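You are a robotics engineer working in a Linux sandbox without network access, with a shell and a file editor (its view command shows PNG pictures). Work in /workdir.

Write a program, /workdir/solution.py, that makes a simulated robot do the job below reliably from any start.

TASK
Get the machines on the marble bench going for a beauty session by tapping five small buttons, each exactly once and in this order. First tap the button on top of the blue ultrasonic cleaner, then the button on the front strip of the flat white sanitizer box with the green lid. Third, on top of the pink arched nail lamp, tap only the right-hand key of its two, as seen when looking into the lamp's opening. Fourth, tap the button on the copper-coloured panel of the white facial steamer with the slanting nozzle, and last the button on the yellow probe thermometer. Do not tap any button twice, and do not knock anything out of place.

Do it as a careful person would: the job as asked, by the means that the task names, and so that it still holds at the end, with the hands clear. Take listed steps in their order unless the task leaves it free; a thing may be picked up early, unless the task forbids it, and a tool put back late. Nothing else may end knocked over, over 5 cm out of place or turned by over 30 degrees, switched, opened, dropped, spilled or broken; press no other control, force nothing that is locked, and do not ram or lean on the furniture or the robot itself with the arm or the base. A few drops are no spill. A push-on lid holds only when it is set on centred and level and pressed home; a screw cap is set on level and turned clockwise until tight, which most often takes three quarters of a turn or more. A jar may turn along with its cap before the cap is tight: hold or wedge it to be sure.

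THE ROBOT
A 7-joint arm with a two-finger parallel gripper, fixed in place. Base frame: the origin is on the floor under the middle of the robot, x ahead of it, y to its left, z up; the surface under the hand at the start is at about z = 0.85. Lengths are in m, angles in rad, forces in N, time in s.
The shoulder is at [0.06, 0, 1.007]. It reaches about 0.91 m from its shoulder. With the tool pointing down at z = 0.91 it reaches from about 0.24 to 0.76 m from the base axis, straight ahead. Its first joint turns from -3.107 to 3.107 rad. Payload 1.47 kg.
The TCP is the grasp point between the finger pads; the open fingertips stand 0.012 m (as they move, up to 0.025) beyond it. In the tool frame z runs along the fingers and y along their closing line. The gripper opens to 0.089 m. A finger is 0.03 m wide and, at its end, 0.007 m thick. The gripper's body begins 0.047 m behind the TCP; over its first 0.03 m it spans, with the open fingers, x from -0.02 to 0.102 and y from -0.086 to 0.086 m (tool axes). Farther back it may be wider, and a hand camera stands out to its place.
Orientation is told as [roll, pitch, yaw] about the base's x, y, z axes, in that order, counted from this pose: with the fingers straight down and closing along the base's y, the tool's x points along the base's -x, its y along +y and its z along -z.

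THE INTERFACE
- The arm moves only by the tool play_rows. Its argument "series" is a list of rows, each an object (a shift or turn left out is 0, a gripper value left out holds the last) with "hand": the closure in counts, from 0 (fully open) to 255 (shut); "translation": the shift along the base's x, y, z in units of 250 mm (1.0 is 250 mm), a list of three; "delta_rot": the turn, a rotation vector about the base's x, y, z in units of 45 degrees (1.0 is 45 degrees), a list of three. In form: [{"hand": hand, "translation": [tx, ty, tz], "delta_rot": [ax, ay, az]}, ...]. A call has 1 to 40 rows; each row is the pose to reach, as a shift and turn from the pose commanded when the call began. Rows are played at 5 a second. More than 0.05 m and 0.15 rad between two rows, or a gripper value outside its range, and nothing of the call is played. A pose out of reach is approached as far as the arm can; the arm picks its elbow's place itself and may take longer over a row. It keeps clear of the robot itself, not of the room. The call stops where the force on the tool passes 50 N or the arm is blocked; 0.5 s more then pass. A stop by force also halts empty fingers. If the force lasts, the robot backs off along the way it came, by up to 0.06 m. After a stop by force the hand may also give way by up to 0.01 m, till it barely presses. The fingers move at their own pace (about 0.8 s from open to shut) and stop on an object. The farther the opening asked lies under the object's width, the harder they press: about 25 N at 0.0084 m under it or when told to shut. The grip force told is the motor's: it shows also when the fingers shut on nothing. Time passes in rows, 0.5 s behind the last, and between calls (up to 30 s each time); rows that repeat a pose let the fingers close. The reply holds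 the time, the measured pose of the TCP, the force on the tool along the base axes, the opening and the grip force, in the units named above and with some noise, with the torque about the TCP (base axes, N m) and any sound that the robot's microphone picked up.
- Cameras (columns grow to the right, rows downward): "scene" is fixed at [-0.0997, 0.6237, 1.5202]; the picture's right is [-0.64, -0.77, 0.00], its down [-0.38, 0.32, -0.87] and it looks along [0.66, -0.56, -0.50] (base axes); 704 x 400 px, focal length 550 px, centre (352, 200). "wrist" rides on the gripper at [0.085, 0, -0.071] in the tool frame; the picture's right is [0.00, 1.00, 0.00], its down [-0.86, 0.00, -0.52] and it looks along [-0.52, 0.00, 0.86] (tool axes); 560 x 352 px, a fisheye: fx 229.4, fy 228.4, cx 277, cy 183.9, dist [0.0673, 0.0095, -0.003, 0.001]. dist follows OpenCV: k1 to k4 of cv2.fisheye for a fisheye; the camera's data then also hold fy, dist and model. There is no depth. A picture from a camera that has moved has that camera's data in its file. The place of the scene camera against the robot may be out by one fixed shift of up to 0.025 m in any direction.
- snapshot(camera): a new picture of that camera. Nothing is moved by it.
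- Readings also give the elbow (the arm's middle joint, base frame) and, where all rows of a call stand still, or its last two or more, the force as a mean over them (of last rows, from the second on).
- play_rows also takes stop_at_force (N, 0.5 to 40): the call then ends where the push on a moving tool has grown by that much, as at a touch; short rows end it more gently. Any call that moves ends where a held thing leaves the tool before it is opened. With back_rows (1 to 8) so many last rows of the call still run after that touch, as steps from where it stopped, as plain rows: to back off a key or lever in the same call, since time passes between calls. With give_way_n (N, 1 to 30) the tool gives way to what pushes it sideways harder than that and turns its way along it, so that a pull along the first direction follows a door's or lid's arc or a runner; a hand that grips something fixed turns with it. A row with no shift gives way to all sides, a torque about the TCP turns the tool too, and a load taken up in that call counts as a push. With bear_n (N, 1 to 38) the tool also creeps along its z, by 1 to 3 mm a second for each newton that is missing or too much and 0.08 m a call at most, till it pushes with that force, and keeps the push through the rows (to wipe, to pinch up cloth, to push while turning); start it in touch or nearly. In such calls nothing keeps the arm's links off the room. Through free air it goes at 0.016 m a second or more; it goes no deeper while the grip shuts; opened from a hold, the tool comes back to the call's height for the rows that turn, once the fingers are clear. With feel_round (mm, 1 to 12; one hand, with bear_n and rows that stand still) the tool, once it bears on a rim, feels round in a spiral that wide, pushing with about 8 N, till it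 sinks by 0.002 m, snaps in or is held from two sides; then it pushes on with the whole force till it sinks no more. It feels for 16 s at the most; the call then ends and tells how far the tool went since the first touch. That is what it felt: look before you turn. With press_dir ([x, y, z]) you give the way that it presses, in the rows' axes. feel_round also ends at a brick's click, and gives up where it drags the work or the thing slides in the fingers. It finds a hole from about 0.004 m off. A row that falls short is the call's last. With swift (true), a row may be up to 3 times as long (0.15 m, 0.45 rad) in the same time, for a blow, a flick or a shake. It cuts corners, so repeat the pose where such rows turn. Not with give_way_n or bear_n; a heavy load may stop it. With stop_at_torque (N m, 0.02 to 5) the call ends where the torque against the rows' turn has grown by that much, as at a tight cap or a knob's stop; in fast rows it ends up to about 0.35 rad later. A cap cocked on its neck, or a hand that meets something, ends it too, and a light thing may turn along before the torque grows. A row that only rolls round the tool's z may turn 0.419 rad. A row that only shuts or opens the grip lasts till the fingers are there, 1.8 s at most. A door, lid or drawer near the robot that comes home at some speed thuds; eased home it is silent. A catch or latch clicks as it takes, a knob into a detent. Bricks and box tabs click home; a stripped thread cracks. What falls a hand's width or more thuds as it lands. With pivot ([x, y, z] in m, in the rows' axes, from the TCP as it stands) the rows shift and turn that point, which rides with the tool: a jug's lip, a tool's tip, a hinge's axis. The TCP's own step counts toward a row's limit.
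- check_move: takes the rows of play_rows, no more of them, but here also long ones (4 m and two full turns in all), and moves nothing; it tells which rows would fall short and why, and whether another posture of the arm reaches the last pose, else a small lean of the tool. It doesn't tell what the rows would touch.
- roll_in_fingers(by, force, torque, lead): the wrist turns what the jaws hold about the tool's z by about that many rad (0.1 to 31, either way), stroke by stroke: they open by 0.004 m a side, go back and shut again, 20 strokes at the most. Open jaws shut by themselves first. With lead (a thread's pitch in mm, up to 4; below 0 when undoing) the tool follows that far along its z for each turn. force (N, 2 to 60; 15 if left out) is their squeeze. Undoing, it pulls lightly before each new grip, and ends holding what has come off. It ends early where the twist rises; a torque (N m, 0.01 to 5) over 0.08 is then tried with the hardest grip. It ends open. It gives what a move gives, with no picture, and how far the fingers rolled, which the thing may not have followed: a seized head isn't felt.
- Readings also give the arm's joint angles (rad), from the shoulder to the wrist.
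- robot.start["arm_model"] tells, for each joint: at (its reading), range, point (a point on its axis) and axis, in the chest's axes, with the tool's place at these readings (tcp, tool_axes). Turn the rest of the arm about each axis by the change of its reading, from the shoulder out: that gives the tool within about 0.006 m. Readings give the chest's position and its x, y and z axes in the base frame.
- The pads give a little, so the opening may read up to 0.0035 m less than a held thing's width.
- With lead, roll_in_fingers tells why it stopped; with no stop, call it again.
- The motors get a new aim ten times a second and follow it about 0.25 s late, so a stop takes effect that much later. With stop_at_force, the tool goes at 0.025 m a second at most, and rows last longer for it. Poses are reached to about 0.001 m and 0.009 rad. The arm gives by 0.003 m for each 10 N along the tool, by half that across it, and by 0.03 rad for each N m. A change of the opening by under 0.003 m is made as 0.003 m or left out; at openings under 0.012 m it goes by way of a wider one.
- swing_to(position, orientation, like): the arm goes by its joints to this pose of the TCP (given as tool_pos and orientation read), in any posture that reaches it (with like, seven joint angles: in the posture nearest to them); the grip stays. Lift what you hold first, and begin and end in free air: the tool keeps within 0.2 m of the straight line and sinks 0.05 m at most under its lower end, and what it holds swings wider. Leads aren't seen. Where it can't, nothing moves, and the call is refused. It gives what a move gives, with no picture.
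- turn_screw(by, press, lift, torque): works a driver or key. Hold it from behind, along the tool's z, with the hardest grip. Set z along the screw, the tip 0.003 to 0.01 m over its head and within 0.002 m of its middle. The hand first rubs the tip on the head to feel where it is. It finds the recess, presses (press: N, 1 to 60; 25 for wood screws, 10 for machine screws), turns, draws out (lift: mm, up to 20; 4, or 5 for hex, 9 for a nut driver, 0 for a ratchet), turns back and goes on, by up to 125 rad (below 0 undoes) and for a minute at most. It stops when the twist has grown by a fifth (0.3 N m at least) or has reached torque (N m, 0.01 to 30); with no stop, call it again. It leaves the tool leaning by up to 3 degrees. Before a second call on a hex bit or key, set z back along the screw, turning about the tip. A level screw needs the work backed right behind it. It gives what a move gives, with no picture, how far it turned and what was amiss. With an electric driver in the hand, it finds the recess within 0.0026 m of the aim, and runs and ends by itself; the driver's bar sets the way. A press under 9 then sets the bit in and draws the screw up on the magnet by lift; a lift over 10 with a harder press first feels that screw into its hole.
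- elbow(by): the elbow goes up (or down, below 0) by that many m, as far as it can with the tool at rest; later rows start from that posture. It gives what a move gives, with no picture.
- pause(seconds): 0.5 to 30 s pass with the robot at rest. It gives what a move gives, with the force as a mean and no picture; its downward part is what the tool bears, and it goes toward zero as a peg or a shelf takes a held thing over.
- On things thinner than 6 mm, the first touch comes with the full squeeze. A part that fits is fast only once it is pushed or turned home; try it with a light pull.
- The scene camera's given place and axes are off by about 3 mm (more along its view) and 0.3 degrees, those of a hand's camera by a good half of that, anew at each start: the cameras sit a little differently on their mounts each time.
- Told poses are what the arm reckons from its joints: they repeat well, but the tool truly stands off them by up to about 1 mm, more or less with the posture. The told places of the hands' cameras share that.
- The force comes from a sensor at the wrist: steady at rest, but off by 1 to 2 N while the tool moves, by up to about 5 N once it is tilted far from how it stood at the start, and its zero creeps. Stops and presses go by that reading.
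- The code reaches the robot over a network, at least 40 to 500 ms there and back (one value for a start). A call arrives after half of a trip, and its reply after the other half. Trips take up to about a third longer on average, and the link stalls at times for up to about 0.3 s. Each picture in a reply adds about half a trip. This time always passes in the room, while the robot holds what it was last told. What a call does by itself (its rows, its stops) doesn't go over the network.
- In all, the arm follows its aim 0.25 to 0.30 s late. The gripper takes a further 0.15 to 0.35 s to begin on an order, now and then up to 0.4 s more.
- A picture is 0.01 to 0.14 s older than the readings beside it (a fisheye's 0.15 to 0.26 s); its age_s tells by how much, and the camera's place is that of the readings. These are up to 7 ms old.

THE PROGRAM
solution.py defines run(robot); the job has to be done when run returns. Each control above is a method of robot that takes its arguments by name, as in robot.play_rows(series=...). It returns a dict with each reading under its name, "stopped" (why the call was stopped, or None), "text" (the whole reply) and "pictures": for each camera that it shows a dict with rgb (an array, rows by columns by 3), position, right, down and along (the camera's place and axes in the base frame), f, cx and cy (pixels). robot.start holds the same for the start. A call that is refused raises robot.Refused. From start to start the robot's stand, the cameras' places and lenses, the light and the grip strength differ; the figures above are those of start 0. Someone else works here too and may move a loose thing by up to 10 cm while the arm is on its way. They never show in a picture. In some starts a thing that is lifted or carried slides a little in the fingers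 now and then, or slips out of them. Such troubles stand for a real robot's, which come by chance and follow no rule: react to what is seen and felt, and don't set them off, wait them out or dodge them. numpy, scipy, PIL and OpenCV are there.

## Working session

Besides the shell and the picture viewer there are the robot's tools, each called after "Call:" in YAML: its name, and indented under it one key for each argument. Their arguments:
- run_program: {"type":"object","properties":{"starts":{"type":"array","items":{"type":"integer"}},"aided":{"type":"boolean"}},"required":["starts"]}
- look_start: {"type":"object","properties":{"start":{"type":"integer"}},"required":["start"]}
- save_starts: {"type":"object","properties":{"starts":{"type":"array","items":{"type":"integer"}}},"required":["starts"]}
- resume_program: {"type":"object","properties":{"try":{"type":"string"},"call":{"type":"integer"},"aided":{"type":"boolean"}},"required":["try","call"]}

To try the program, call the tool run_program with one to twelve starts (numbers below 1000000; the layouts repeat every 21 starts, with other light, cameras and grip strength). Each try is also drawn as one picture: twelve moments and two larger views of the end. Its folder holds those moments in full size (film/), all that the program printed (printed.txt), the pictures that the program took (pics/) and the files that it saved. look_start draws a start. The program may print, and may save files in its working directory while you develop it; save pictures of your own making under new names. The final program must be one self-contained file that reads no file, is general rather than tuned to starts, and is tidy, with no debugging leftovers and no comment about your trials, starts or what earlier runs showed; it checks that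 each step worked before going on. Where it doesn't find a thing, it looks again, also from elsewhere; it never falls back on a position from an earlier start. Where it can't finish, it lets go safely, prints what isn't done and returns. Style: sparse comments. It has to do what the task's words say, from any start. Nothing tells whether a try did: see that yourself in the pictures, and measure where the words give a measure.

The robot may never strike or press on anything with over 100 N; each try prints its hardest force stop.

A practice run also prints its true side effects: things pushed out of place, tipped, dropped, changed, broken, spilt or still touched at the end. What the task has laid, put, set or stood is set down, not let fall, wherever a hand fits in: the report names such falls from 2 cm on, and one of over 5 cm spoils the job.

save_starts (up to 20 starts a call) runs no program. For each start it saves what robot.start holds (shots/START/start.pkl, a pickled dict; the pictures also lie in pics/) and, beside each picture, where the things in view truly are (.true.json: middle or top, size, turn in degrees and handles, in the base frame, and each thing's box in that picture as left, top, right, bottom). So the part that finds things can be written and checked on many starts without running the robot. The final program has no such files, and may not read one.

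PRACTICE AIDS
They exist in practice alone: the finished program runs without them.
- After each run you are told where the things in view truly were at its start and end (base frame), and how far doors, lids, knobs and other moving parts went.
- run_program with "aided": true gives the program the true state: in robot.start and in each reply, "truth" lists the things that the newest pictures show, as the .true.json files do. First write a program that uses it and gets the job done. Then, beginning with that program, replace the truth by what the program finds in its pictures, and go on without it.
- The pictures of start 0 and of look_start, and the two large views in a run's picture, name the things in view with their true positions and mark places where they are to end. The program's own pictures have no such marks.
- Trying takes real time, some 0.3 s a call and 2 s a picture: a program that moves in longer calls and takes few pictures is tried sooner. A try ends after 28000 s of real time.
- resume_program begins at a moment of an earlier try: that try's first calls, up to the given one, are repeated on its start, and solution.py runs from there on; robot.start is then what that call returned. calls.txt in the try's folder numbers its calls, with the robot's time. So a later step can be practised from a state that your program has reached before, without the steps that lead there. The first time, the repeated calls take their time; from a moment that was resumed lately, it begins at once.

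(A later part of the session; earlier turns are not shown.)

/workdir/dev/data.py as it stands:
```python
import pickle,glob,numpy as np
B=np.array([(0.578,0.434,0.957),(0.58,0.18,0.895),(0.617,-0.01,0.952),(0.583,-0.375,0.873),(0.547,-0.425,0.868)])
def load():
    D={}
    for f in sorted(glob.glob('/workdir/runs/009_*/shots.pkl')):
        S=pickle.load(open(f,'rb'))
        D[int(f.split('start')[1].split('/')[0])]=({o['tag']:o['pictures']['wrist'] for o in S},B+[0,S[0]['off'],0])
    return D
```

View /workdir/dev/v2.png

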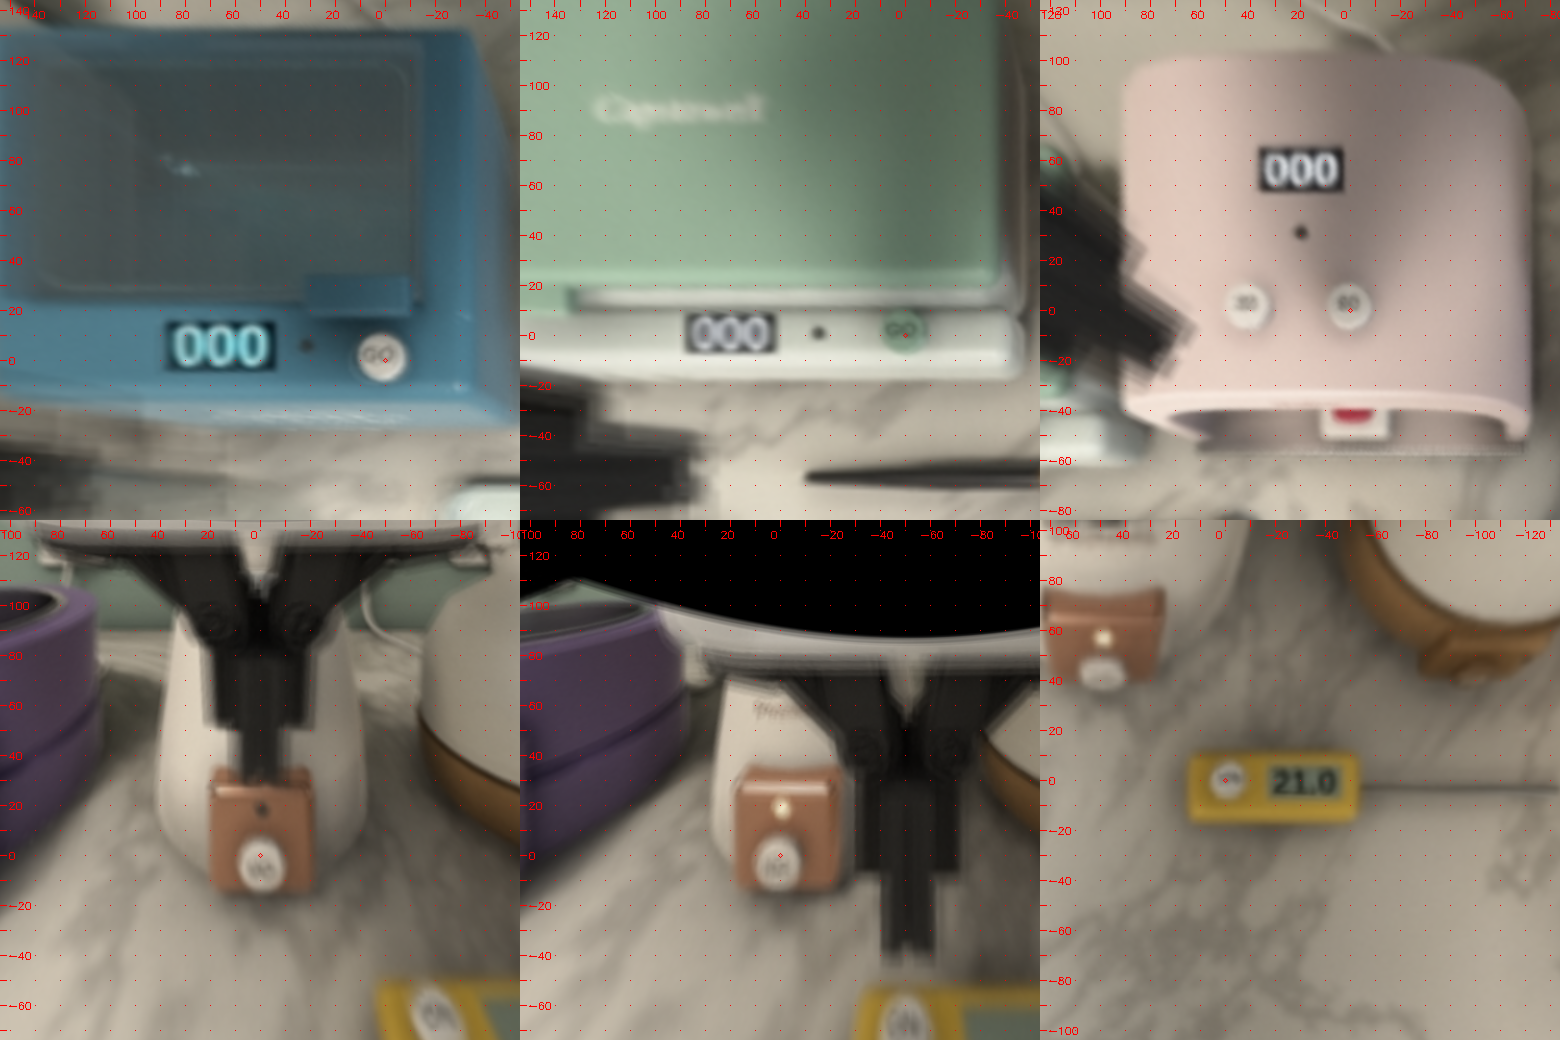

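View /workdir/dev/v.png

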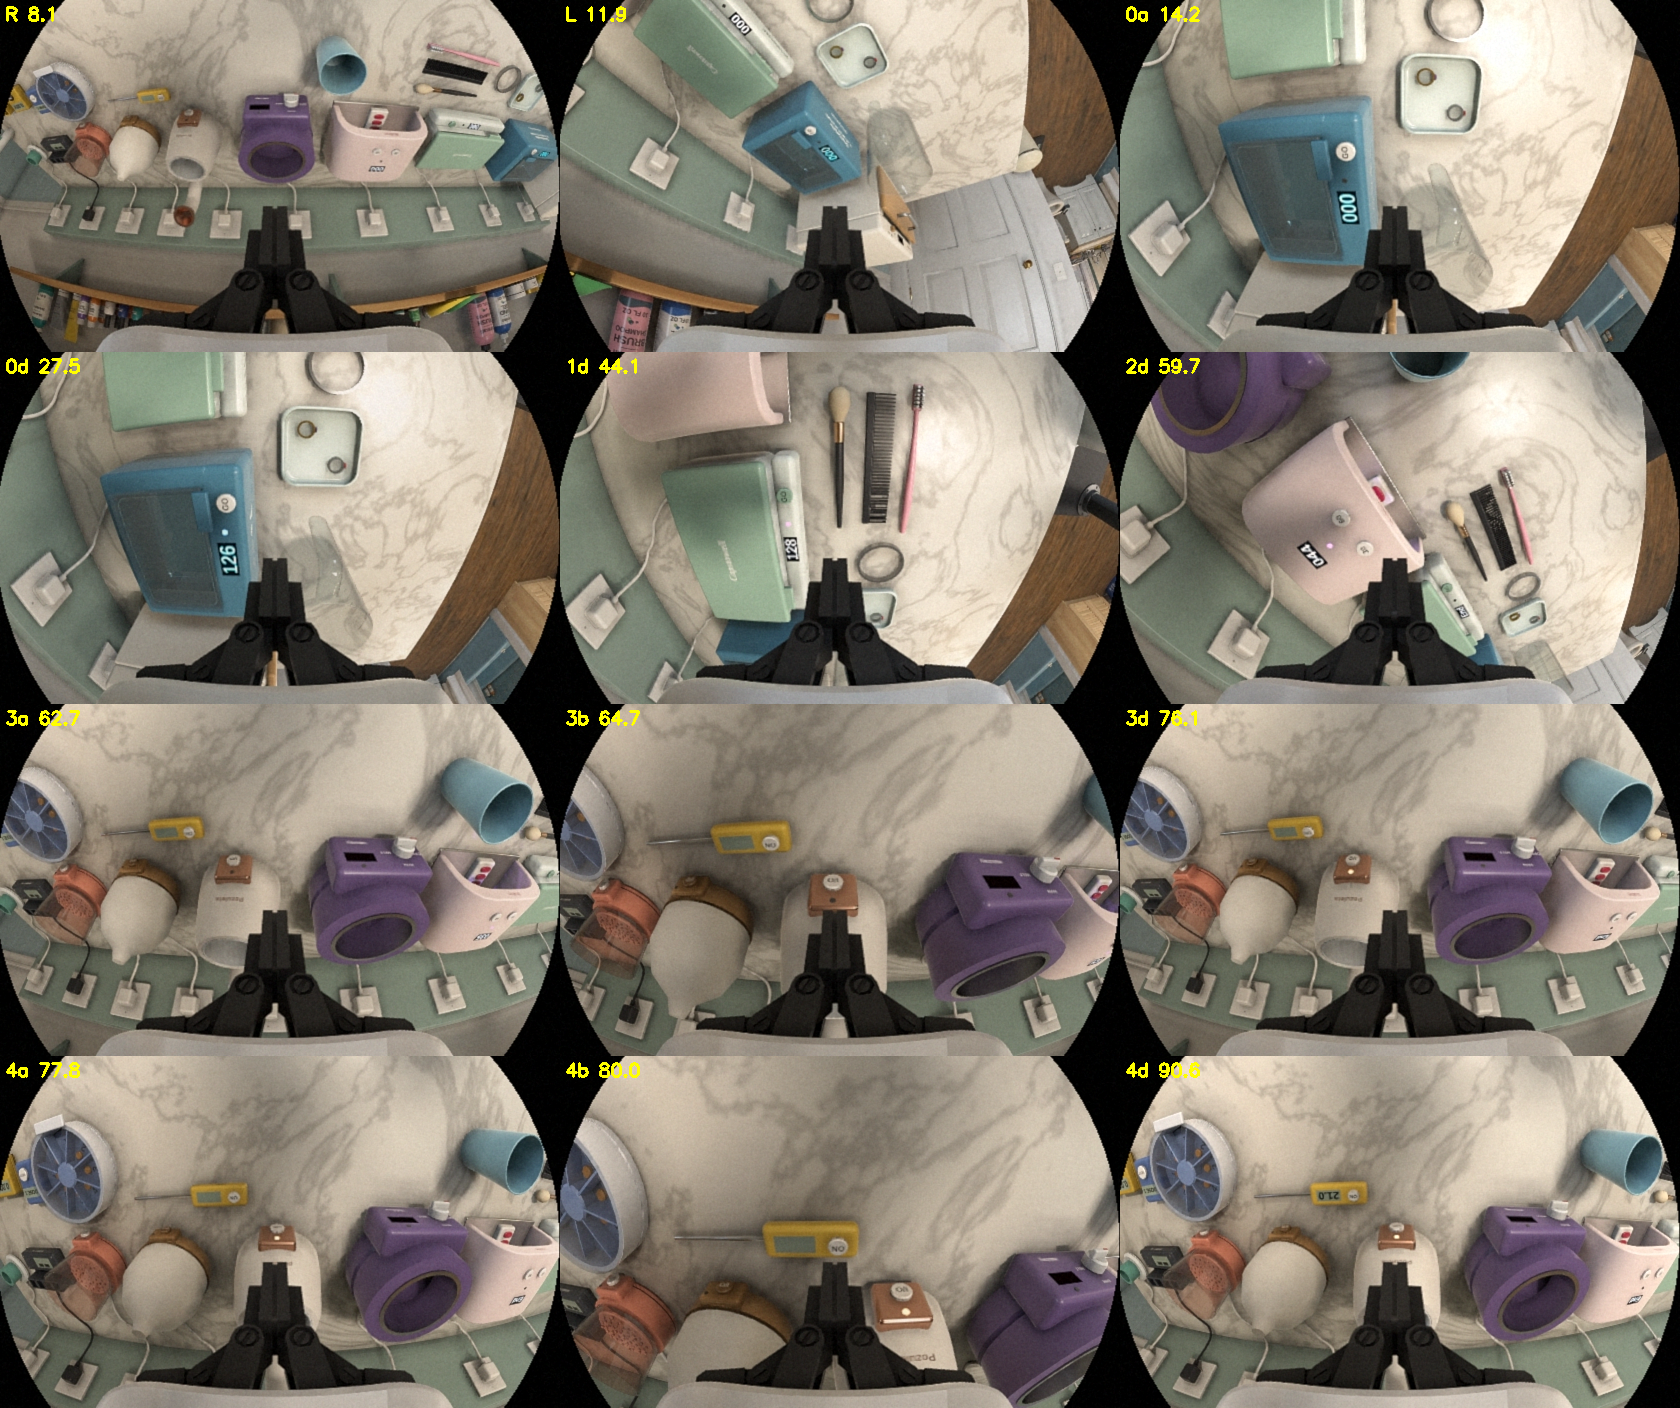

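```bash
cd /workdir; cat > dev/vision.py <<'E'
"""Tap the buttons of five machines on the bench, once each and in order."""
from dataclasses import dataclass
from typing import NamedTuple

import cv2
import numpy as np
from scipy.spatial.transform import Rotation

BENCH_Z = 0.85
UP = np.array([0.0, 0.0, 1.0])


# ---------------------------------------------------------------- machines
# A sketch is a list of convex coloured parts, painted in order. Its unit is mm, from the middle of
# the button's face: x to the machine's back, y to the left as seen from its front, z up.

def block(xs, ys, zs, colour):
    return np.array([(x, y, z) for x in xs for y in ys for z in zs], float), colour


def drum(x, y, radius, zs, colour):
    turn = np.linspace(0, 2 * np.pi, 24, endpoint=False)
    return np.array([(x + radius * np.cos(a), y + radius * np.sin(a), z) for a in turn for z in zs]), colour


def key(y, radius, colour):
    label = tuple(0.72 * c for c in colour)
    return [drum(0, y, radius, (-5, 0), colour),
            block((-0.33 * radius, 0.33 * radius), (y - 0.6 * radius, y + 0.6 * radius), (0,), label)]


def display(xs, ys, digits):
    return [block(xs, ys, (-4.5,), (35, 38, 42)),
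            block((xs[0] + 2.5, xs[1] - 2.5), (ys[0] + 4, ys[1] - 4), (-4.5,), digits)]


def on_front(parts):
    return [(points[:, ::-1] * (-1, 1, 1), colour) for points, colour in parts]


@dataclass
class Machine:
    name: str
    height: float             # of the button over the bench
    sketch: list
    sign: tuple               # middle and radius (mm) of what changes when the machine starts
    hand_yaw: float           # degrees from the machine's heading
    shy: float = 0.0          # how far the fingertips keep to the front, away from a lid
    faces_front: bool = False
    max_turn: int = 45


MARBLE, WHITE, UNLIT = (150, 150, 150), (175, 175, 178), (55, 58, 60)
BLUE, GREEN, PINK = (52, 105, 140), (122, 160, 138), (185, 167, 172)
COPPER, YELLOW = (135, 92, 70), (150, 128, 42)

MACHINES = [
    Machine("ultrasonic cleaner", 0.107, [
        block((-16, 134), (-34, 166), (-105, -5), BLUE),
        block((26, 120), (-10, 142), (0,), (60, 82, 92)),
        block((16, 29), (-10, 30), (-2, 4), BLUE),
        *display((-4, 15), (44, 88), (85, 165, 185)),
        drum(5, 31, 2.5, (-4,), UNLIT),
        *key(0, 9, WHITE),
    ], sign=((5, 31, -4), 2), hand_yaw=90, shy=0.001),
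    Machine("sanitizer box", 0.045, [
        block((12, 132), (-42, 182), (-43, 7), (150, 152, 155)),
        block((-12, 11), (-42, 182), (-43, -5), (172, 180, 180)),
        block((12, 132), (-42, 182), (8, 19), GREEN),
        *display((-8, 8), (52, 88), (150, 155, 175)),
        drum(0, 35, 2.5, (-4,), UNLIT),
        *key(0, 8, (100, 138, 115)),
    ], sign=((0, 35, -4), 2), hand_yaw=90, shy=0.005),
    Machine("nail lamp", 0.102, [
        block((-42, 108), (-76, 116), (-100, -35), (135, 120, 122)),
        block((-42, 108), (-66, 106), (-25, -10), PINK),
        *display((47, 64), (3, 37), (150, 155, 175)),
        drum(30, 20, 2.5, (-4,), UNLIT),
        *key(40, 8.5, (190, 190, 193)),
        *key(0, 8.5, (190, 190, 193)),
    ], sign=((30, 20, -4), 2), hand_yaw=60),
    Machine("facial steamer", 0.023, [
        drum(65, 0, 54, (-20, 60), (165, 162, 160)),
        block((5, 14), (-20, 20), (-12, 30), COPPER),
        *on_front([drum(19, 0, 2.5, (-4,), UNLIT), *key(0, 8.5, WHITE)]),
    ], sign=((4, 0, 19), 2), hand_yaw=0, faces_front=True),
    Machine("thermometer", 0.018, [
        block((-1.5, 1.5), (-140, -53), (-11,), (95, 95, 98)),
        block((-14, 14), (-53, 15), (-16, -5), YELLOW),
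        block((-7.5, 7.5), (-46, -16), (-5,), (115, 128, 110)),
        *key(0, 7, WHITE),
    ], sign=((0, -31, -5), 6), hand_yaw=0, max_turn=180),
]


# ---------------------------------------------------------------- seeing

# Half the outline of the shut hand in the wrist picture, in pixels from its centre.
HAND_OUTLINE = np.array([(17, 17), (18, 40), (31, 41), (34, 80), (52, 88), (70, 118), (150, 126), (200, 170)])
LENS_FIELD = 1.2


class Sighting(NamedTuple):
    score: float
    place: np.ndarray
    heading: float


def about_z(degrees):
    return Rotation.from_euler("z", degrees, degrees=True)


def features(rgb, valid, cast=0.0):
    """Two hue channels and local contrast, none of which depends on exposure. Halves the size."""
    def halve(image):
        return cv2.resize(image.astype(np.float32), None, fx=0.5, fy=0.5, interpolation=cv2.INTER_AREA)

    def blur(image, sigma):
        return cv2.GaussianBlur(image * valid, (0, 0), sigma) / (cv2.GaussianBlur(valid, (0, 0), sigma) + 1e-6)

    rgb, valid = halve(rgb), np.floor(halve(valid))
    log = np.log(np.dstack([blur(rgb[..., i], 0.9) for i in range(3)]) + 10) - cast
    light = log.mean(axis=2)
    channels = [log[..., 0] - log[..., 1], 0.7 * (log[..., 2] - log[..., 1]), 0.7 * (light - blur(light, 5))]
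    return np.dstack(channels).astype(np.float32), valid


class View:
    """A wrist picture, in which sketches are matched on a level plane through the button."""

    def __init__(self, picture):
        self.picture = picture
        self.eye = np.asarray(picture["position"], float)
        self.axes = np.array([picture["right"], picture["down"], picture["along"]], float)
        self.rgb = np.asarray(picture["rgb"], np.float32)
        centre = np.array([picture["cx"], picture["cy"]])
        rows, columns = np.indices(self.rgb.shape[:2])
        self.clear = (np.hypot(columns - centre[0], rows - centre[1]) < LENS_FIELD * picture["f"]).astype(np.uint8)
        hand = np.vstack([HAND_OUTLINE, HAND_OUTLINE[::-1] * (-1, 1)]) + centre
        cv2.fillPoly(self.clear, [hand.astype(np.int32)], 0)
        self.cast = self.colour_cast()

    def colour_cast(self):
        """The commonest tint among the brighter pixels, which is the marble's."""
        log = np.log(cv2.blur(self.rgb, (5, 5))[self.clear > 0][::7] + 10)
        light = log.mean(axis=1)
        tints = (log - light[:, None])[light >= np.percentile(light, 40)]
        cast = np.median(tints, axis=0)
        for _ in range(4):
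            away = np.linalg.norm(tints - cast, axis=1)
            cast = tints[away <= np.median(away)].mean(axis=0)
        return cast

    def sample(self, points):
        local = (points - self.eye) @ self.axes.T
        aside = np.hypot(local[..., 0], local[..., 1]) + 1e-9
        angle = np.arctan2(aside, local[..., 2])
        scale = angle * np.polyval([*self.picture["dist"][::-1], 1], angle ** 2) / aside
        u = (self.picture["cx"] + self.picture["f"] * scale * local[..., 0]).astype(np.float32)
        v = (self.picture["cy"] + self.picture["fy"] * scale * local[..., 1]).astype(np.float32)
        return (cv2.remap(self.rgb, u, v, cv2.INTER_LINEAR, borderMode=cv2.BORDER_REPLICATE),
                cv2.remap(self.clear, u, v, cv2.INTER_NEAREST))

    def flatten(self, place, cells, step):
        ticks = (np.arange(4 * cells) - 2 * cells + 0.5) * step / 2
        x, y = np.meshgrid(ticks, ticks)
        return self.sample(place + np.dstack([x, y, np.zeros_like(x)]))

    def draw(self, machine, place, heading, cells, step):
        """The sketch as flatten would show it: features, their mask and the mask's corner."""
        canvas = np.full((4 * cells, 4 * cells, 3), MARBLE, np.uint8)
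        cover = np.zeros(canvas.shape[:2], np.uint8)
        eye = self.eye - place
        for points, colour in machine.sketch:
            rays = about_z(heading).apply(points / 1000) - eye
            flat = eye[:2] - rays[:, :2] * eye[2] / np.minimum(rays[:, 2:], -0.01)
            outline = cv2.convexHull(np.round(16 * (flat * 2 / step + 2 * cells - 0.5)).astype(np.int32))
            cv2.fillConvexPoly(canvas, outline, colour, shift=4)
            cv2.fillConvexPoly(cover, outline, 1, shift=4)
        drawn, _ = features(canvas, np.ones_like(cover))
        mask = cv2.dilate(cover[::2, ::2], np.ones((7, 7), np.uint8))
        mask &= cv2.circle(np.zeros_like(mask), (cells, cells), cells, 1, -1)
        x, y, w, h = cv2.boundingRect(mask)
        return drawn[y:y + h, x:x + w], mask[y:y + h, x:x + w].astype(np.float32), (x, y)

    def match(self, machine, place, headings, within, extent, step):
        """The best fit, up to `within` from `place`, of the sketch out to `extent` from its button."""
        cells, slack = round(extent / step), round(within / step)
        seen, valid = features(*self.flatten(place, cells + slack, step), self.cast)
        seen *= valid[..., None]
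        energy = (seen ** 2).sum(axis=2)
        best = Sighting(0.0, place, headings[0])
        if not valid[cells:-cells, cells:-cells].any():
            return best
        for heading in headings:
            drawn, mask, (x, y) = self.draw(machine, place, heading, cells, step)
            window = np.s_[y:y + mask.shape[0] + 2 * slack, x:x + mask.shape[1] + 2 * slack]
            weight = (drawn ** 2).sum(axis=2) * mask
            shared = cv2.matchTemplate(seen[window], drawn * mask[..., None], cv2.TM_CCORR)
            found = cv2.matchTemplate(energy[window], mask, cv2.TM_CCORR)
            wanted = np.maximum(cv2.matchTemplate(valid[window], weight, cv2.TM_CCORR), 0.6 * weight.sum())
            scores = 2 * shared / (found + wanted) * valid[cells:1 - cells, cells:1 - cells]
            _, score, _, (i, j) = cv2.minMaxLoc(scores)
            if score > best.score:
                best = Sighting(score, place + step * np.array([i - slack, j - slack, 0]), heading)
        return best

    def machine_near(self, machine, place, within):
        headings = range(-machine.max_turn, machine.max_turn + 1, 15)
        rough = self.match(machine, place, headings, within, extent=0.18, step=0.004)
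        if rough.score < 0.4:
            return rough._replace(score=0.0)
        headings = rough.heading + np.arange(-12, 13, 3)
        fine = self.match(machine, rough.place, headings, within=0.03, extent=0.09, step=0.0015)
        return fine._replace(score=min(rough.score, fine.score))

    def button_near(self, machine, sighting, within):
        return self.match(machine, sighting.place, [sighting.heading], within, extent=0.016, step=0.0006)

    def sign_level(self, machine, sighting):
        """How bright the machine's light or readout is against its surroundings."""
        middle, radius = machine.sign
        place = sighting.place + about_z(sighting.heading).apply(middle) / 1000
        light = np.log(self.flatten(place, 9, radius / 3000)[0].mean(axis=2) + 10)
        return light[12:24, 12:24].mean() - np.median(light)


def cross_rays(eyes, places):
    """Where two lines of sight come closest, and by how much they miss each other."""
    ways = [place - eye for eye, place in zip(eyes, places)]
    lengths = np.linalg.lstsq(np.column_stack([ways[0], -ways[1]]), eyes[1] - eyes[0], rcond=None)[0]
    first, second = (eye + length * way for eye, length, way in zip(eyes, lengths, ways))
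    return (first + second) / 2, np.linalg.norm(first - second)
E
cat > dev/t1.py <<'E'
import sys,time;sys.path.insert(0,'/workdir/dev')
from data import *
from vision import *
np.set_printoptions(precision=2,suppress=True,linewidth=200)
D=load();rng=np.random.default_rng(0)
for i,m in enumerate(MACHINES):
    rows=[];t=time.time()
    for s,(p,b) in D.items():
        a,n,d=(View(p[f'{i}{k}']) for k in 'abd')
        f=a.machine_near(m,b[i]+np.r_[rng.uniform(-.07,.07,2),0],0.13)
        g=a.button_near(m,f,.005); h=n.button_near(m,g,.008)
        X,gap=cross_rays([a.eye,n.eye],[g.place,h.place])
        g2=d.button_near(m,g,.008)
        rows.append([f.score,f.heading,g.score,h.score,*(g.place-b[i])[:2]*1e3,*(h.place-b[i])[:2]*1e3,*(X-b[i])*1e3,gap*1e3,a.sign_level(m,g),d.sign_level(m,g2)])
    rows=np.array(rows);print(m.name,(time.time()-t)/12,' score head btnA btnB | errA errB | tri gap | before after')
    for fn in (np.min,np.mean,np.max): print(fn(rows,axis=0))
E
python3 dev/t1.py
```

```text
ultrasonic cleaner 0.1449923316637675  score head btnA btnB | errA errB | tri gap | before after
[ 0.72 -6.    0.86  0.85 -1.34 -2.29 -1.34 -2.89 -1.22 -2.46 -4.23  0.   -0.34  0.3 ]
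[ 0.78 -2.    0.9   0.87  1.11  0.57  0.81 -0.08  0.96  0.47 -0.26  0.64 -0.17  0.71]
[ 0.85  0.    0.92  0.89  3.74  3.88  3.14  3.28  3.01  4.32  4.62  1.96 -0.02  0.95]
sanitizer box 0.1458564599355062  score head btnA btnB | errA errB | tri gap | before after
[ 0.84  3.    0.76  0.72  0.8  -2.78  0.2  -2.35  0.25 -3.8  -1.25  0.01 -0.84  0.07]
[ 0.86  3.    0.78  0.75  1.95 -0.85  1.3  -1.05  1.46 -1.47  1.07  0.56 -0.62  0.09]
[ 0.87  3.    0.79  0.78  3.82  1.31  3.82  1.31  4.03  0.76  4.11  1.92 -0.34  0.13]
nail lamp 0.13978556791941324  score head btnA btnB | errA errB | tri gap | before after
[ 0.58  0.    0.85  0.77 -1.11 -1.89 -2.31 -1.92 -3.51 -3.13 -3.52  0.02 -0.53  0.18]
[ 0.62  2.75  0.88  0.81  0.47 -0.49  0.22 -0.19 -0.1  -0.79  1.09  0.33 -0.42  0.23]
[ 0.66  3.    0.9   0.84  2.34  2.    2.34  2.6   1.55  1.86  4.59  0.72 -0.26  0.35]
facial steamer 0.12192575136820476  score head btnA btnB | errA errB | tri gap | before after
[ 0.75  0.    0.88  0.88 -2.82 -2.27 -2.82 -2.27 -3.96 -2.16 -1.98  0.   -0.35  0.56]
[ 0.8   2.25  0.89  0.9  -0.69 -0.61 -0.49 -0.61 -0.94 -0.57  0.37  0.43 -0.28  0.71]
[ 0.84  3.    0.92  0.91  1.44  0.96  1.63  1.21  1.44  1.35  3.85  1.04 -0.2   0.82]
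thermometer 0.16550334294637045  score head btnA btnB | errA errB | tri gap | before after
[ 0.85  0.    0.89  0.87 -2.34 -2.43 -3.54 -2.36 -3.27 -2.32 -3.38  0.   -0.03 -0.25]
[ 0.87  0.25  0.91  0.91 -1.14 -0.98 -0.54 -0.88 -1.56 -0.8   1.4   0.6  -0.02 -0.19]
[ 0.89  3.    0.92  0.94  0.81  0.29  2.1   0.74  0.83  0.91  6.05  1.29 -0.01 -0.16]
```

```bash
cd /workdir; cat > dev/t2.py <<'E'
import sys,time;sys.path.insert(0,'/workdir/dev')
from data import *
from vision import *
np.set_printoptions(precision=2,suppress=True,linewidth=200)
D=load()
for i,m in enumerate(MACHINES):
    t=time.time();T=[];F=[]
    for s,(p,b) in D.items():
      for tags in (['R','L'],[f'{k}a' for k in range(5)]):
        c=[]
        for tag in tags:
            v=View(p[tag])
            for x in (.49,.69):
                for y in np.arange(-.6,.61,.2):
                    c.append(v.machine_near(m,np.array([x,y,b[i][2]]),.11))
        e=np.array([np.linalg.norm(k.place-b[i]) for k in c]);sc=np.array([k.score for k in c])
        if len(tags)==2: T.append(sc[e<.015].max(initial=0))
        j=np.argmax(sc*(e>.015));F.append((round(sc[j],2),tags[j//14],(c[j].place-b[i])[:2].round(2).tolist(),int(c[j].heading)))
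    print(m.name,round((time.time()-t)/12/7,2),np.array(T),sorted(F)[::-1][:4])
p,b=D[4];ims=[]
for i,m in enumerate(MACHINES):
    v=View(p[f'{i}a']);seen,valid=features(*v.flatten(b[i],60,.0015),v.cast);d,mask,(x,y)=v.draw(m,b[i],0,60,.0015)
    full=np.zeros_like(seen);full[y:y+d.shape[0],x:x+d.shape[1]]=d*mask[...,None]
    f=np.vstack([seen*valid[...,None],full]);L=f[...,2]*1.5
    ims.append(np.clip(128*np.exp(np.dstack([L+f[...,1]/.7,L,L+f[...,0]])),0,255).astype('u1'))
cv2.imwrite('dev/v.png',cv2.resize(np.hstack(ims),None,fx=2.5,fy=2.5))
E
python3 dev/t2.py
```

```text
ultrasonic cleaner 0.71 [0.83 0.86 0.83 0.86 0.86 0.85 0.87 0.84 0.86 0.87 0.87 0.87] [(np.float64(0.85), 'R', [-0.0, -0.02], -12), (np.float64(0.85), 'R', [0.0, -0.06], 12), (np.float64(0.85), 'R', [-0.01, -0.02], 0), (np.float64(0.85), 'R', [-0.01, -0.02], -3)]
sanitizer box 1.03 [0.74 0.89 0.73 0.89 0.89 0.89 0.89 0.73 0.89 0.87 0.9  0.87] [(np.float64(0.87), 'L', [0.01, 0.02], 6), (np.float64(0.87), 'L', [0.01, 0.02], 3), (np.float64(0.87), 'L', [0.0, 0.02], 0), (np.float64(0.75), '1a', [0.02, 0.04], -42)]
nail lamp 0.56 [0.55 0.49 0.53 0.53 0.   0.51 0.53 0.   0.49 0.   0.52 0.46] [(np.float64(0.53), 'R', [0.0, -0.02], 12), (np.float64(0.51), 'R', [0.02, -0.02], 27), (np.float64(0.5), 'R', [0.02, -0.02], 27), (np.float64(0.5), '4a', [0.01, -0.02], 0)]
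facial steamer 0.48 [0.69 0.65 0.69 0.68 0.64 0.67 0.68 0.68 0.64 0.68 0.7  0.67] [(np.float64(0.57), '3a', [0.06, -0.25], -12), (np.float64(0.56), '3a', [0.1, -0.3], -6), (np.float64(0.56), '3a', [0.09, -0.28], 18), (np.float64(0.56), '3a', [0.09, -0.28], -12)]
thermometer 0.93 [0.82 0.82 0.81 0.8  0.8  0.78 0.79 0.81 0.84 0.84 0.78 0.84] [(np.float64(0.8), '4a', [0.0, -0.04], -180), (np.float64(0.79), '4a', [0.0, -0.04], -180), (np.float64(0.78), '3a', [0.0, -0.04], -180), (np.float64(0.77), 'R', [0.0, -0.04], -180)]
```

View /workdir/dev/v.png

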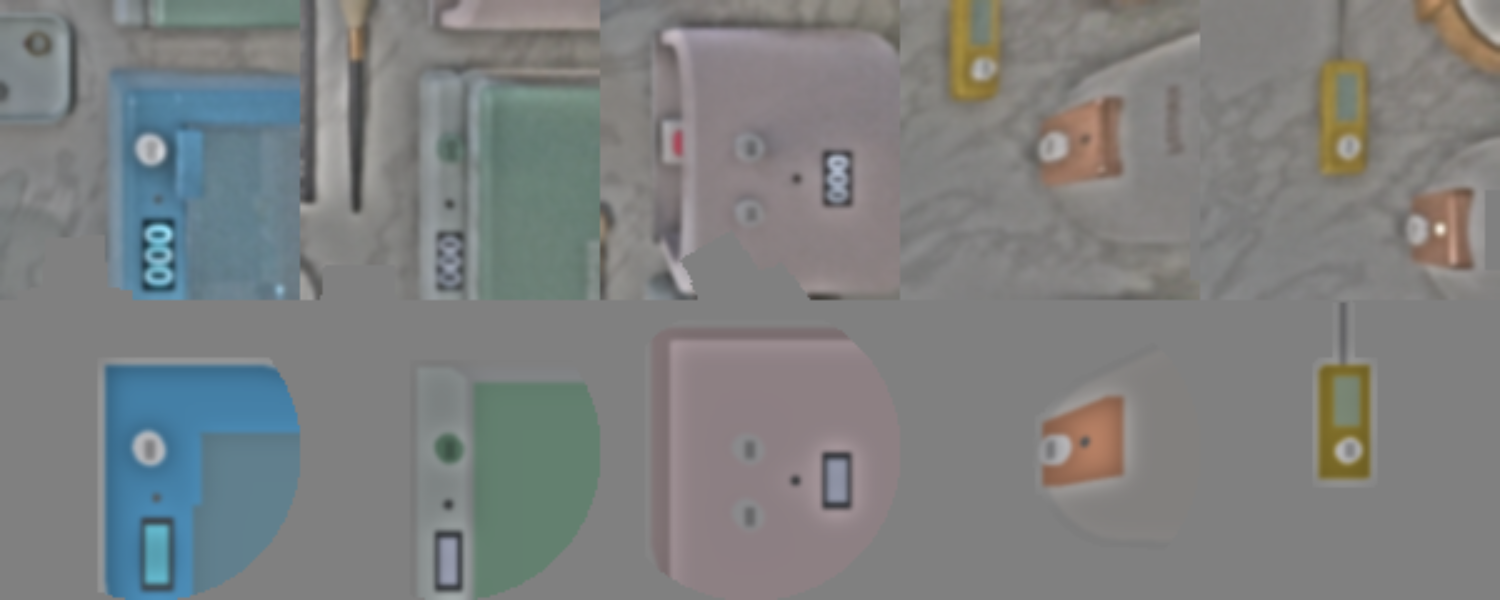

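```bash
cd /workdir; python3 - <<'E'
s=open('dev/vision.py').read()
s=s.replace('''def features(rgb, valid, cast=0.0):
    """Two hue channels and local contrast, none of which depends on exposure. Halves the size."""''','''def features(rgb, valid, detail, cast=0.0):
    """Two hue channels and local contrast, at half the size. With `detail`, hue is local too."""''')
s=s.replace('''    light = log.mean(axis=2)
    channels = [log[..., 0] - log[..., 1], 0.7 * (log[..., 2] - log[..., 1]), 0.7 * (light - blur(light, 5))]
    return np.dstack(channels).astype(np.float32), valid
''','''    light = 0.6 * log.mean(axis=2)
    hues = [log[..., 0] - log[..., 1], 0.7 * (log[..., 2] - log[..., 1])]
    if detail:
        hues = [hue - blur(hue, 8) for hue in hues]
    return np.dstack([*hues, light - blur(light, 8 if detail else 3)]).astype(np.float32), valid
''')
s=s.replace("def draw(self, machine, place, heading, cells, step):","def draw(self, machine, place, heading, cells, step, detail):")
s=s.replace("features(canvas, np.ones_like(cover))","features(canvas, np.ones_like(cover), detail)")
s=s.replace("within, extent, step):","within, extent, step, detail=False):")
s=s.replace("step), self.cast)","step), detail, self.cast)").replace("heading, cells, step)\n","heading, cells, step, detail)\n")
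s=s.replace('''extent=0.09, step=0.0015)
        return fine._replace(score=min(rough.score, fine.score))''','''extent=0.09, step=0.0015, detail=True)
        self.rough=rough.score
        return fine''')
s=s.replace('''        block((-42, 108), (-76, 116), (-100, -35), (135, 120, 122)),
        block((-42, 108), (-66, 106), (-25, -10), PINK),
''','''        block((-42, 108), (-77, 117), (-100, -45), (160, 143, 148)),
        block((-42,), (-67, 107), (-96, -30), (120, 108, 110)),
        block((-42, 108), (-72, 112), (-26, -20), PINK),
        block((-42, 108), (-45, 85), (-20, -6), PINK),
''')
s=s.replace('''        block((12, 132), (-42, 182), (-43, 7), (150, 152, 155)),
        block((-12, 11), (-42, 182), (-43, -5), (172, 180, 180)),
        block((12, 132), (-42, 182), (8, 19), GREEN),
''','''        block((14, 132), (-42, 182), (-43, 7), (135, 140, 142)),
        block((-12, 11), (-42, 182), (-43, -5), (172, 180, 180)),
        block((10, 13), (-42, 182), (-5,), (95, 100, 100)),
        block((14, 132), (-42, 182), (9, 19), GREEN),
''').replace("(100, 138, 115)","(115, 155, 130)")
s=s.replace("(60, 82, 92)","(52, 80, 96)")
open('dev/vision.py','w').write(s)
t=open('dev/t2.py').read()
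t=t.replace(",.0015),v.cast)",",.0015),True,v.cast)").replace("0,60,.0015)","0,60,.0015,True)").replace("(round(sc[j],2)","(round(float(sc[j]),2)")
t=t.replace("sorted(F)[::-1][:4])","sorted(F)[::-1][:3],'FAR',[f for f in sorted(F)[::-1] if np.hypot(*f[2])>.1][:2])")
open('dev/t2.py','w').write(t)
t=open('dev/t1.py').read()
t=t.replace("rows.append([f.score","rows.append([a.rough,f.score").replace("' score","' rough score")
open('dev/t1.py','w').write(t)
E
python3 dev/t1.py; python3 dev/t2.py
```

```text
ultrasonic cleaner 0.16563630104064941  rough score head btnA btnB | errA errB | tri gap | before after
[ 0.72  0.37  0.    0.91  0.86 -1.04 -2.69 -1.04 -3.29 -1.04 -2.87 -3.65  0.   -0.38  0.66]
[ 0.78  0.41  0.    0.92  0.88  0.61 -0.19  0.81 -0.24  0.8   0.17 -0.5   0.16 -0.29  0.81]
[ 0.85  0.46  0.    0.93  0.89  3.44  3.58  3.44  3.58  3.29  3.58  2.33  0.41 -0.21  0.97]
sanitizer box 0.15644415219624838  rough score head btnA btnB | errA errB | tri gap | before after
[ 0.88  0.55 -3.    0.83  0.83 -1.9  -2.78 -1.9  -2.35 -1.76 -3.17 -3.77  0.   -0.75  0.06]
[ 0.9   0.58 -0.25  0.85  0.84 -0.16 -0.8  -0.26 -1.   -0.19 -0.8  -0.2   0.37 -0.58  0.09]
[ 0.9   0.6   0.    0.86  0.86  2.32  1.71  1.72  1.11  1.96  2.01  4.05  1.13 -0.37  0.11]
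nail lamp 0.16048606236775717  rough score head btnA btnB | errA errB | tri gap | before after
[ 0.67  0.38 -3.    0.88  0.85 -0.81 -1.51 -2.61 -2.11 -2.87 -2.6  -3.41  0.02 -0.93  0.24]
[ 0.71  0.45 -0.5   0.91  0.88  0.63 -0.59  0.13 -0.59  0.04 -0.91  0.79  0.52 -0.64  0.34]
[ 0.75  0.5   0.    0.93  0.9   2.64  2.    2.64  2.    1.34  1.57  4.02  1.34 -0.41  0.46]
facial steamer 0.14720459779103598  rough score head btnA btnB | errA errB | tri gap | before after
[ 0.79  0.78  0.    0.89  0.9  -2.82 -2.27 -2.82 -2.27 -4.08 -2.27 -2.84  0.   -0.35  0.58]
[ 0.85  0.79  1.25  0.91  0.92 -0.55 -0.6  -0.55 -0.55 -0.76 -0.56  0.23  0.4  -0.29  0.72]
[ 0.9   0.81  3.    0.93  0.93  1.44  0.96  1.63  1.21  1.79  1.35  3.85  1.13 -0.2   0.82]
thermometer 0.18884803851445517  rough score head btnA btnB | errA errB | tri gap | before after
[ 0.87  0.75  0.    0.89  0.88 -2.37 -2.43 -4.14 -2.36 -3.6  -2.04 -4.51  0.04 -0.03 -0.25]
[ 0.9   0.78  0.    0.91  0.91 -1.32 -0.98 -0.47 -0.93 -1.81 -0.79  1.77  0.7  -0.02 -0.19]
[ 0.91  0.8   0.    0.92  0.94  0.81  0.29  2.1   0.74  0.83  0.91  6.05  1.38 -0.   -0.16]
ultrasonic cleaner 0.73 [0.51 0.53 0.51 0.51 0.47 0.47 0.49 0.51 0.51 0.44 0.52 0.48] [(0.38, '1a', [0.04, -0.06], 45), (0.34, 'R', [0.07, -0.07], 57), (0.34, 'R', [0.06, -0.07], 57)] FAR [(0.32, 'R', [0.05, -0.09], 57), (0.32, 'R', [0.05, -0.09], 57)]
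sanitizer box 1.13 [0.32 0.58 0.33 0.53 0.57 0.54 0.55 0.29 0.6  0.53 0.54 0.55] [(0.34, 'L', [-0.0, 0.03], -6), (0.34, 'L', [-0.01, 0.03], -6), (0.31, 'L', [-0.0, 0.03], -3)] FAR [(0.31, '1a', [0.0, 0.13], -3), (0.28, '1a', [-0.0, 0.12], -3)]
nail lamp 0.73 [0.34 0.31 0.32 0.36 0.3  0.35 0.38 0.29 0.29 0.3  0.36 0.32] [(0.38, '4a', [0.0, 0.02], -9), (0.38, '4a', [0.0, -0.02], 0), (0.37, '4a', [0.0, -0.01], 12)] FAR [(0.14, 'R', [0.04, -0.63], 54), (0.14, 'R', [0.04, -0.63], 48)]
facial steamer 0.59 [0.75 0.78 0.75 0.79 0.78 0.77 0.78 0.77 0.76 0.81 0.8  0.82] [(0.52, '3a', [0.07, -0.26], 42), (0.5, '3a', [0.07, -0.26], 42), (0.46, '3a', [0.06, -0.26], 21)] FAR [(0.52, '3a', [0.07, -0.26], 42), (0.5, '3a', [0.07, -0.26], 42)]
thermometer 0.95 [0.64 0.65 0.64 0.61 0.64 0.61 0.62 0.64 0.67 0.68 0.63 0.68] [(0.63, '4a', [0.0, -0.04], -180), (0.61, '4a', [-0.0, -0.04], -180), (0.61, '4a', [0.0, -0.04], -180)] FAR []
```

View /workdir/dev/v.png

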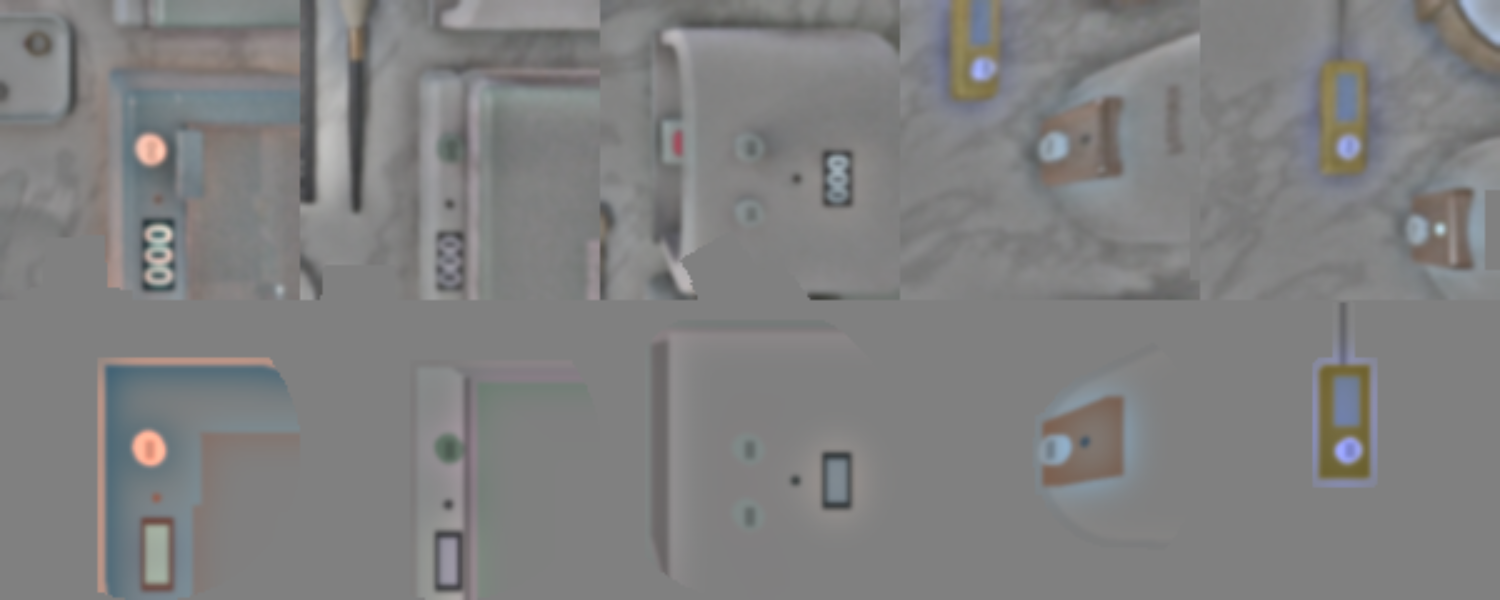

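```bash
cd /workdir; cat > dev/fit.py <<'E'
import sys,re;sys.path.insert(0,'/workdir/dev')
from data import *
import vision
from vision import *
cv2.setNumThreads(1)
def display(xs, ys, ground, digits):
    return [block(xs, ys, (-4,), ground), block((xs[0] + 2.5, xs[1] - 2.5), (ys[0] + 4, ys[1] - 4), (-4,), digits)]
SRC=['''[block((<-14>,<132>),(<-28>,<160>),(-100,-5),({52},{95},{130})),
block((<-13>,<131>),(<-27>,<159>),(-5,),({52},{105},{140})),
block((<26>,<120>),(<-10>,<142>),(0,),({52},{80},{96})),
block((<16>,<29>),(<-10>,<30>),(-2,4),({52},{105},{140})),
*display((<-4>,<15>),(<44>,<88>),({20},{45},{60}),({85},{165},{185})),
drum(<5>,<31>,2.5,(-4,),({40},{65},{80})),*key(0,9,WHITE)]''',
'''[block((<14>,<132>),(<-42>,<182>),(-43,7),({135},{140},{142})),
block((<-12>,<11>),(<-42>,<182>),(-43,-5),({172},{180},{180})),
block((<10>,<13>),(<-42>,<182>),(-5,),({95},{100},{100})),
block((<14>,<132>),(<-42>,<182>),(<9>,<19>),({122},{160},{138})),
*display((<-8>,<8>),(<52>,<88>),({45},{48},{52}),({150},{155},{175})),
drum(<0>,<35>,2.5,(-4,),UNLIT),*key(0,8,({115},{155},{130}))]''',
'''[block((<-42>,<108>),(<-77>,<117>),(-100,<-45>),({160},{143},{148})),
block((<-42>,),(<-67>,<107>),(<-96>,<-30>),({120},{108},{110})),
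block((<-42>,<108>),(<-72>,<112>),(<-26>,<-20>),({185},{167},{172})),
block((<-42>,),(<-50>,<90>),(-40,<-14>),({120},{108},{110})),
block((<-42>,<108>),(<-45>,<85>),(<-14>,-5),({185},{167},{172})),
*display((<47>,<64>),(<3>,<37>),({35},{38},{42}),({150},{155},{175})),
drum(<30>,20,2.5,(-4,),UNLIT),*key(40,8.5,(190,190,193)),*key(0,8.5,(190,190,193))]''']
D=load()
for i in map(int,sys.argv[1:]):
    m=MACHINES[i];src=SRC[i]
    toks=re.findall(r'[<{](-?\d+)[>}]',src);kind=[k[0] for k in re.findall(r'[<{]-?\d+[>}]',src)];fmt=re.sub(r'[<{]-?\d+[>}]','%d',src)
    x=[int(t) for t in toks];x0=list(x)
    V=[]
    for s,tags in [(4,[f'{i}a','R']),(6,[f'{i}a','L' if i<2 else 'R']),(13,[f'{i}a','L' if i<2 else 'R']),(15,[f'{i}a']),(18,[f'{i}a'])]:
        p,b=D[s]
        for t in tags:
            v=View(p[t]);pl=b[i]
            if t[-1]=='a': pl=v.button_near(m,Sighting(0,b[i],0),.005).place
            for cells,step,det in ((45,.004,False),(60,.0015,True)):
                V.append((v,pl,cells,step,det,*features(*v.flatten(pl,cells,step),det,v.cast)))
    def f(x):
        m.sketch=eval(fmt%tuple(x));tot=[]
        for v,pl,cells,step,det,seen,valid in V:
            d,mask,(a,b)=v.draw(m,pl,0,cells,step,det);w=np.s_[b:b+mask.shape[0],a:a+mask.shape[1]]
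            k=(mask*valid[w])[...,None];tot.append(2*(d*seen[w]*k).sum()/(((d*d+seen[w]**2)*k).sum()+1e-9))
        return np.mean(tot)-sum(abs(a-b)*(1e-4 if k=='<' else 2e-5) for a,b,k in zip(x,x0,kind))
    best=f(x);print(i,best)
    for st in (4,2,2,1):
        for j in range(len(x)):
            for sg in (1,-1):
                moved=False
                while True:
                    y=list(x);y[j]+=sg*st*(1 if kind[j]=='<' else 2);s=f(y)
                    if s>best: x,best,moved=y,s,True
                    else: break
                if moved: break
    print(i,best);print(fmt%tuple(x))
E
(timeout 550 python3 dev/fit.py 0 1 > dev/f1.txt &  timeout 550 python3 dev/fit.py 2 > dev/f2.txt; wait); cat dev/f1.txt dev/f2.txt
```

```text
0 0.653649
0 0.7989288
[block((-15,131),(-32,160),(-100,-5),(78,107,130)),
block((-15,131),(-36,155),(-5,),(60,101,126)),
block((20,120),(-17,142),(0,),(66,80,90)),
block((16,29),(-12,26),(-2,4),(64,107,138)),
*display((-5,15),(43,87),(18,47,62),(85,163,185)),
drum(5,31,2.5,(-4,),(46,65,80)),*key(0,9,WHITE)]
1 0.68498
1 0.80629975
[block((14,132),(-12,182),(-43,7),(115,120,110)),
block((-9,20),(-33,181),(-43,-5),(172,180,184)),
block((6,12),(-32,182),(-5,),(95,100,104)),
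block((16,129),(-38,182),(7,19),(132,162,150)),
*display((-6,4),(51,87),(53,60,72),(146,153,171)),
drum(1,35,2.5,(-4,),UNLIT),*key(0,8,(109,137,126))]
2 0.5334875
2 0.668924
[block((-20,108),(-57,114),(-100,-45),(150,131,146)),
block((-36,),(-63,90),(-102,-29),(120,108,110)),
block((-34,102),(-67,98),(-28,-20),(191,177,186)),
block((-48,),(-50,72),(-40,-14),(110,98,102)),
block((-25,100),(-45,76),(-13,-5),(183,167,172)),
*display((46,64),(2,36),(49,48,54),(150,159,181)),
drum(30,20,2.5,(-4,),UNLIT),*key(40,8.5,(190,190,193)),*key(0,8.5,(190,190,193))]
```

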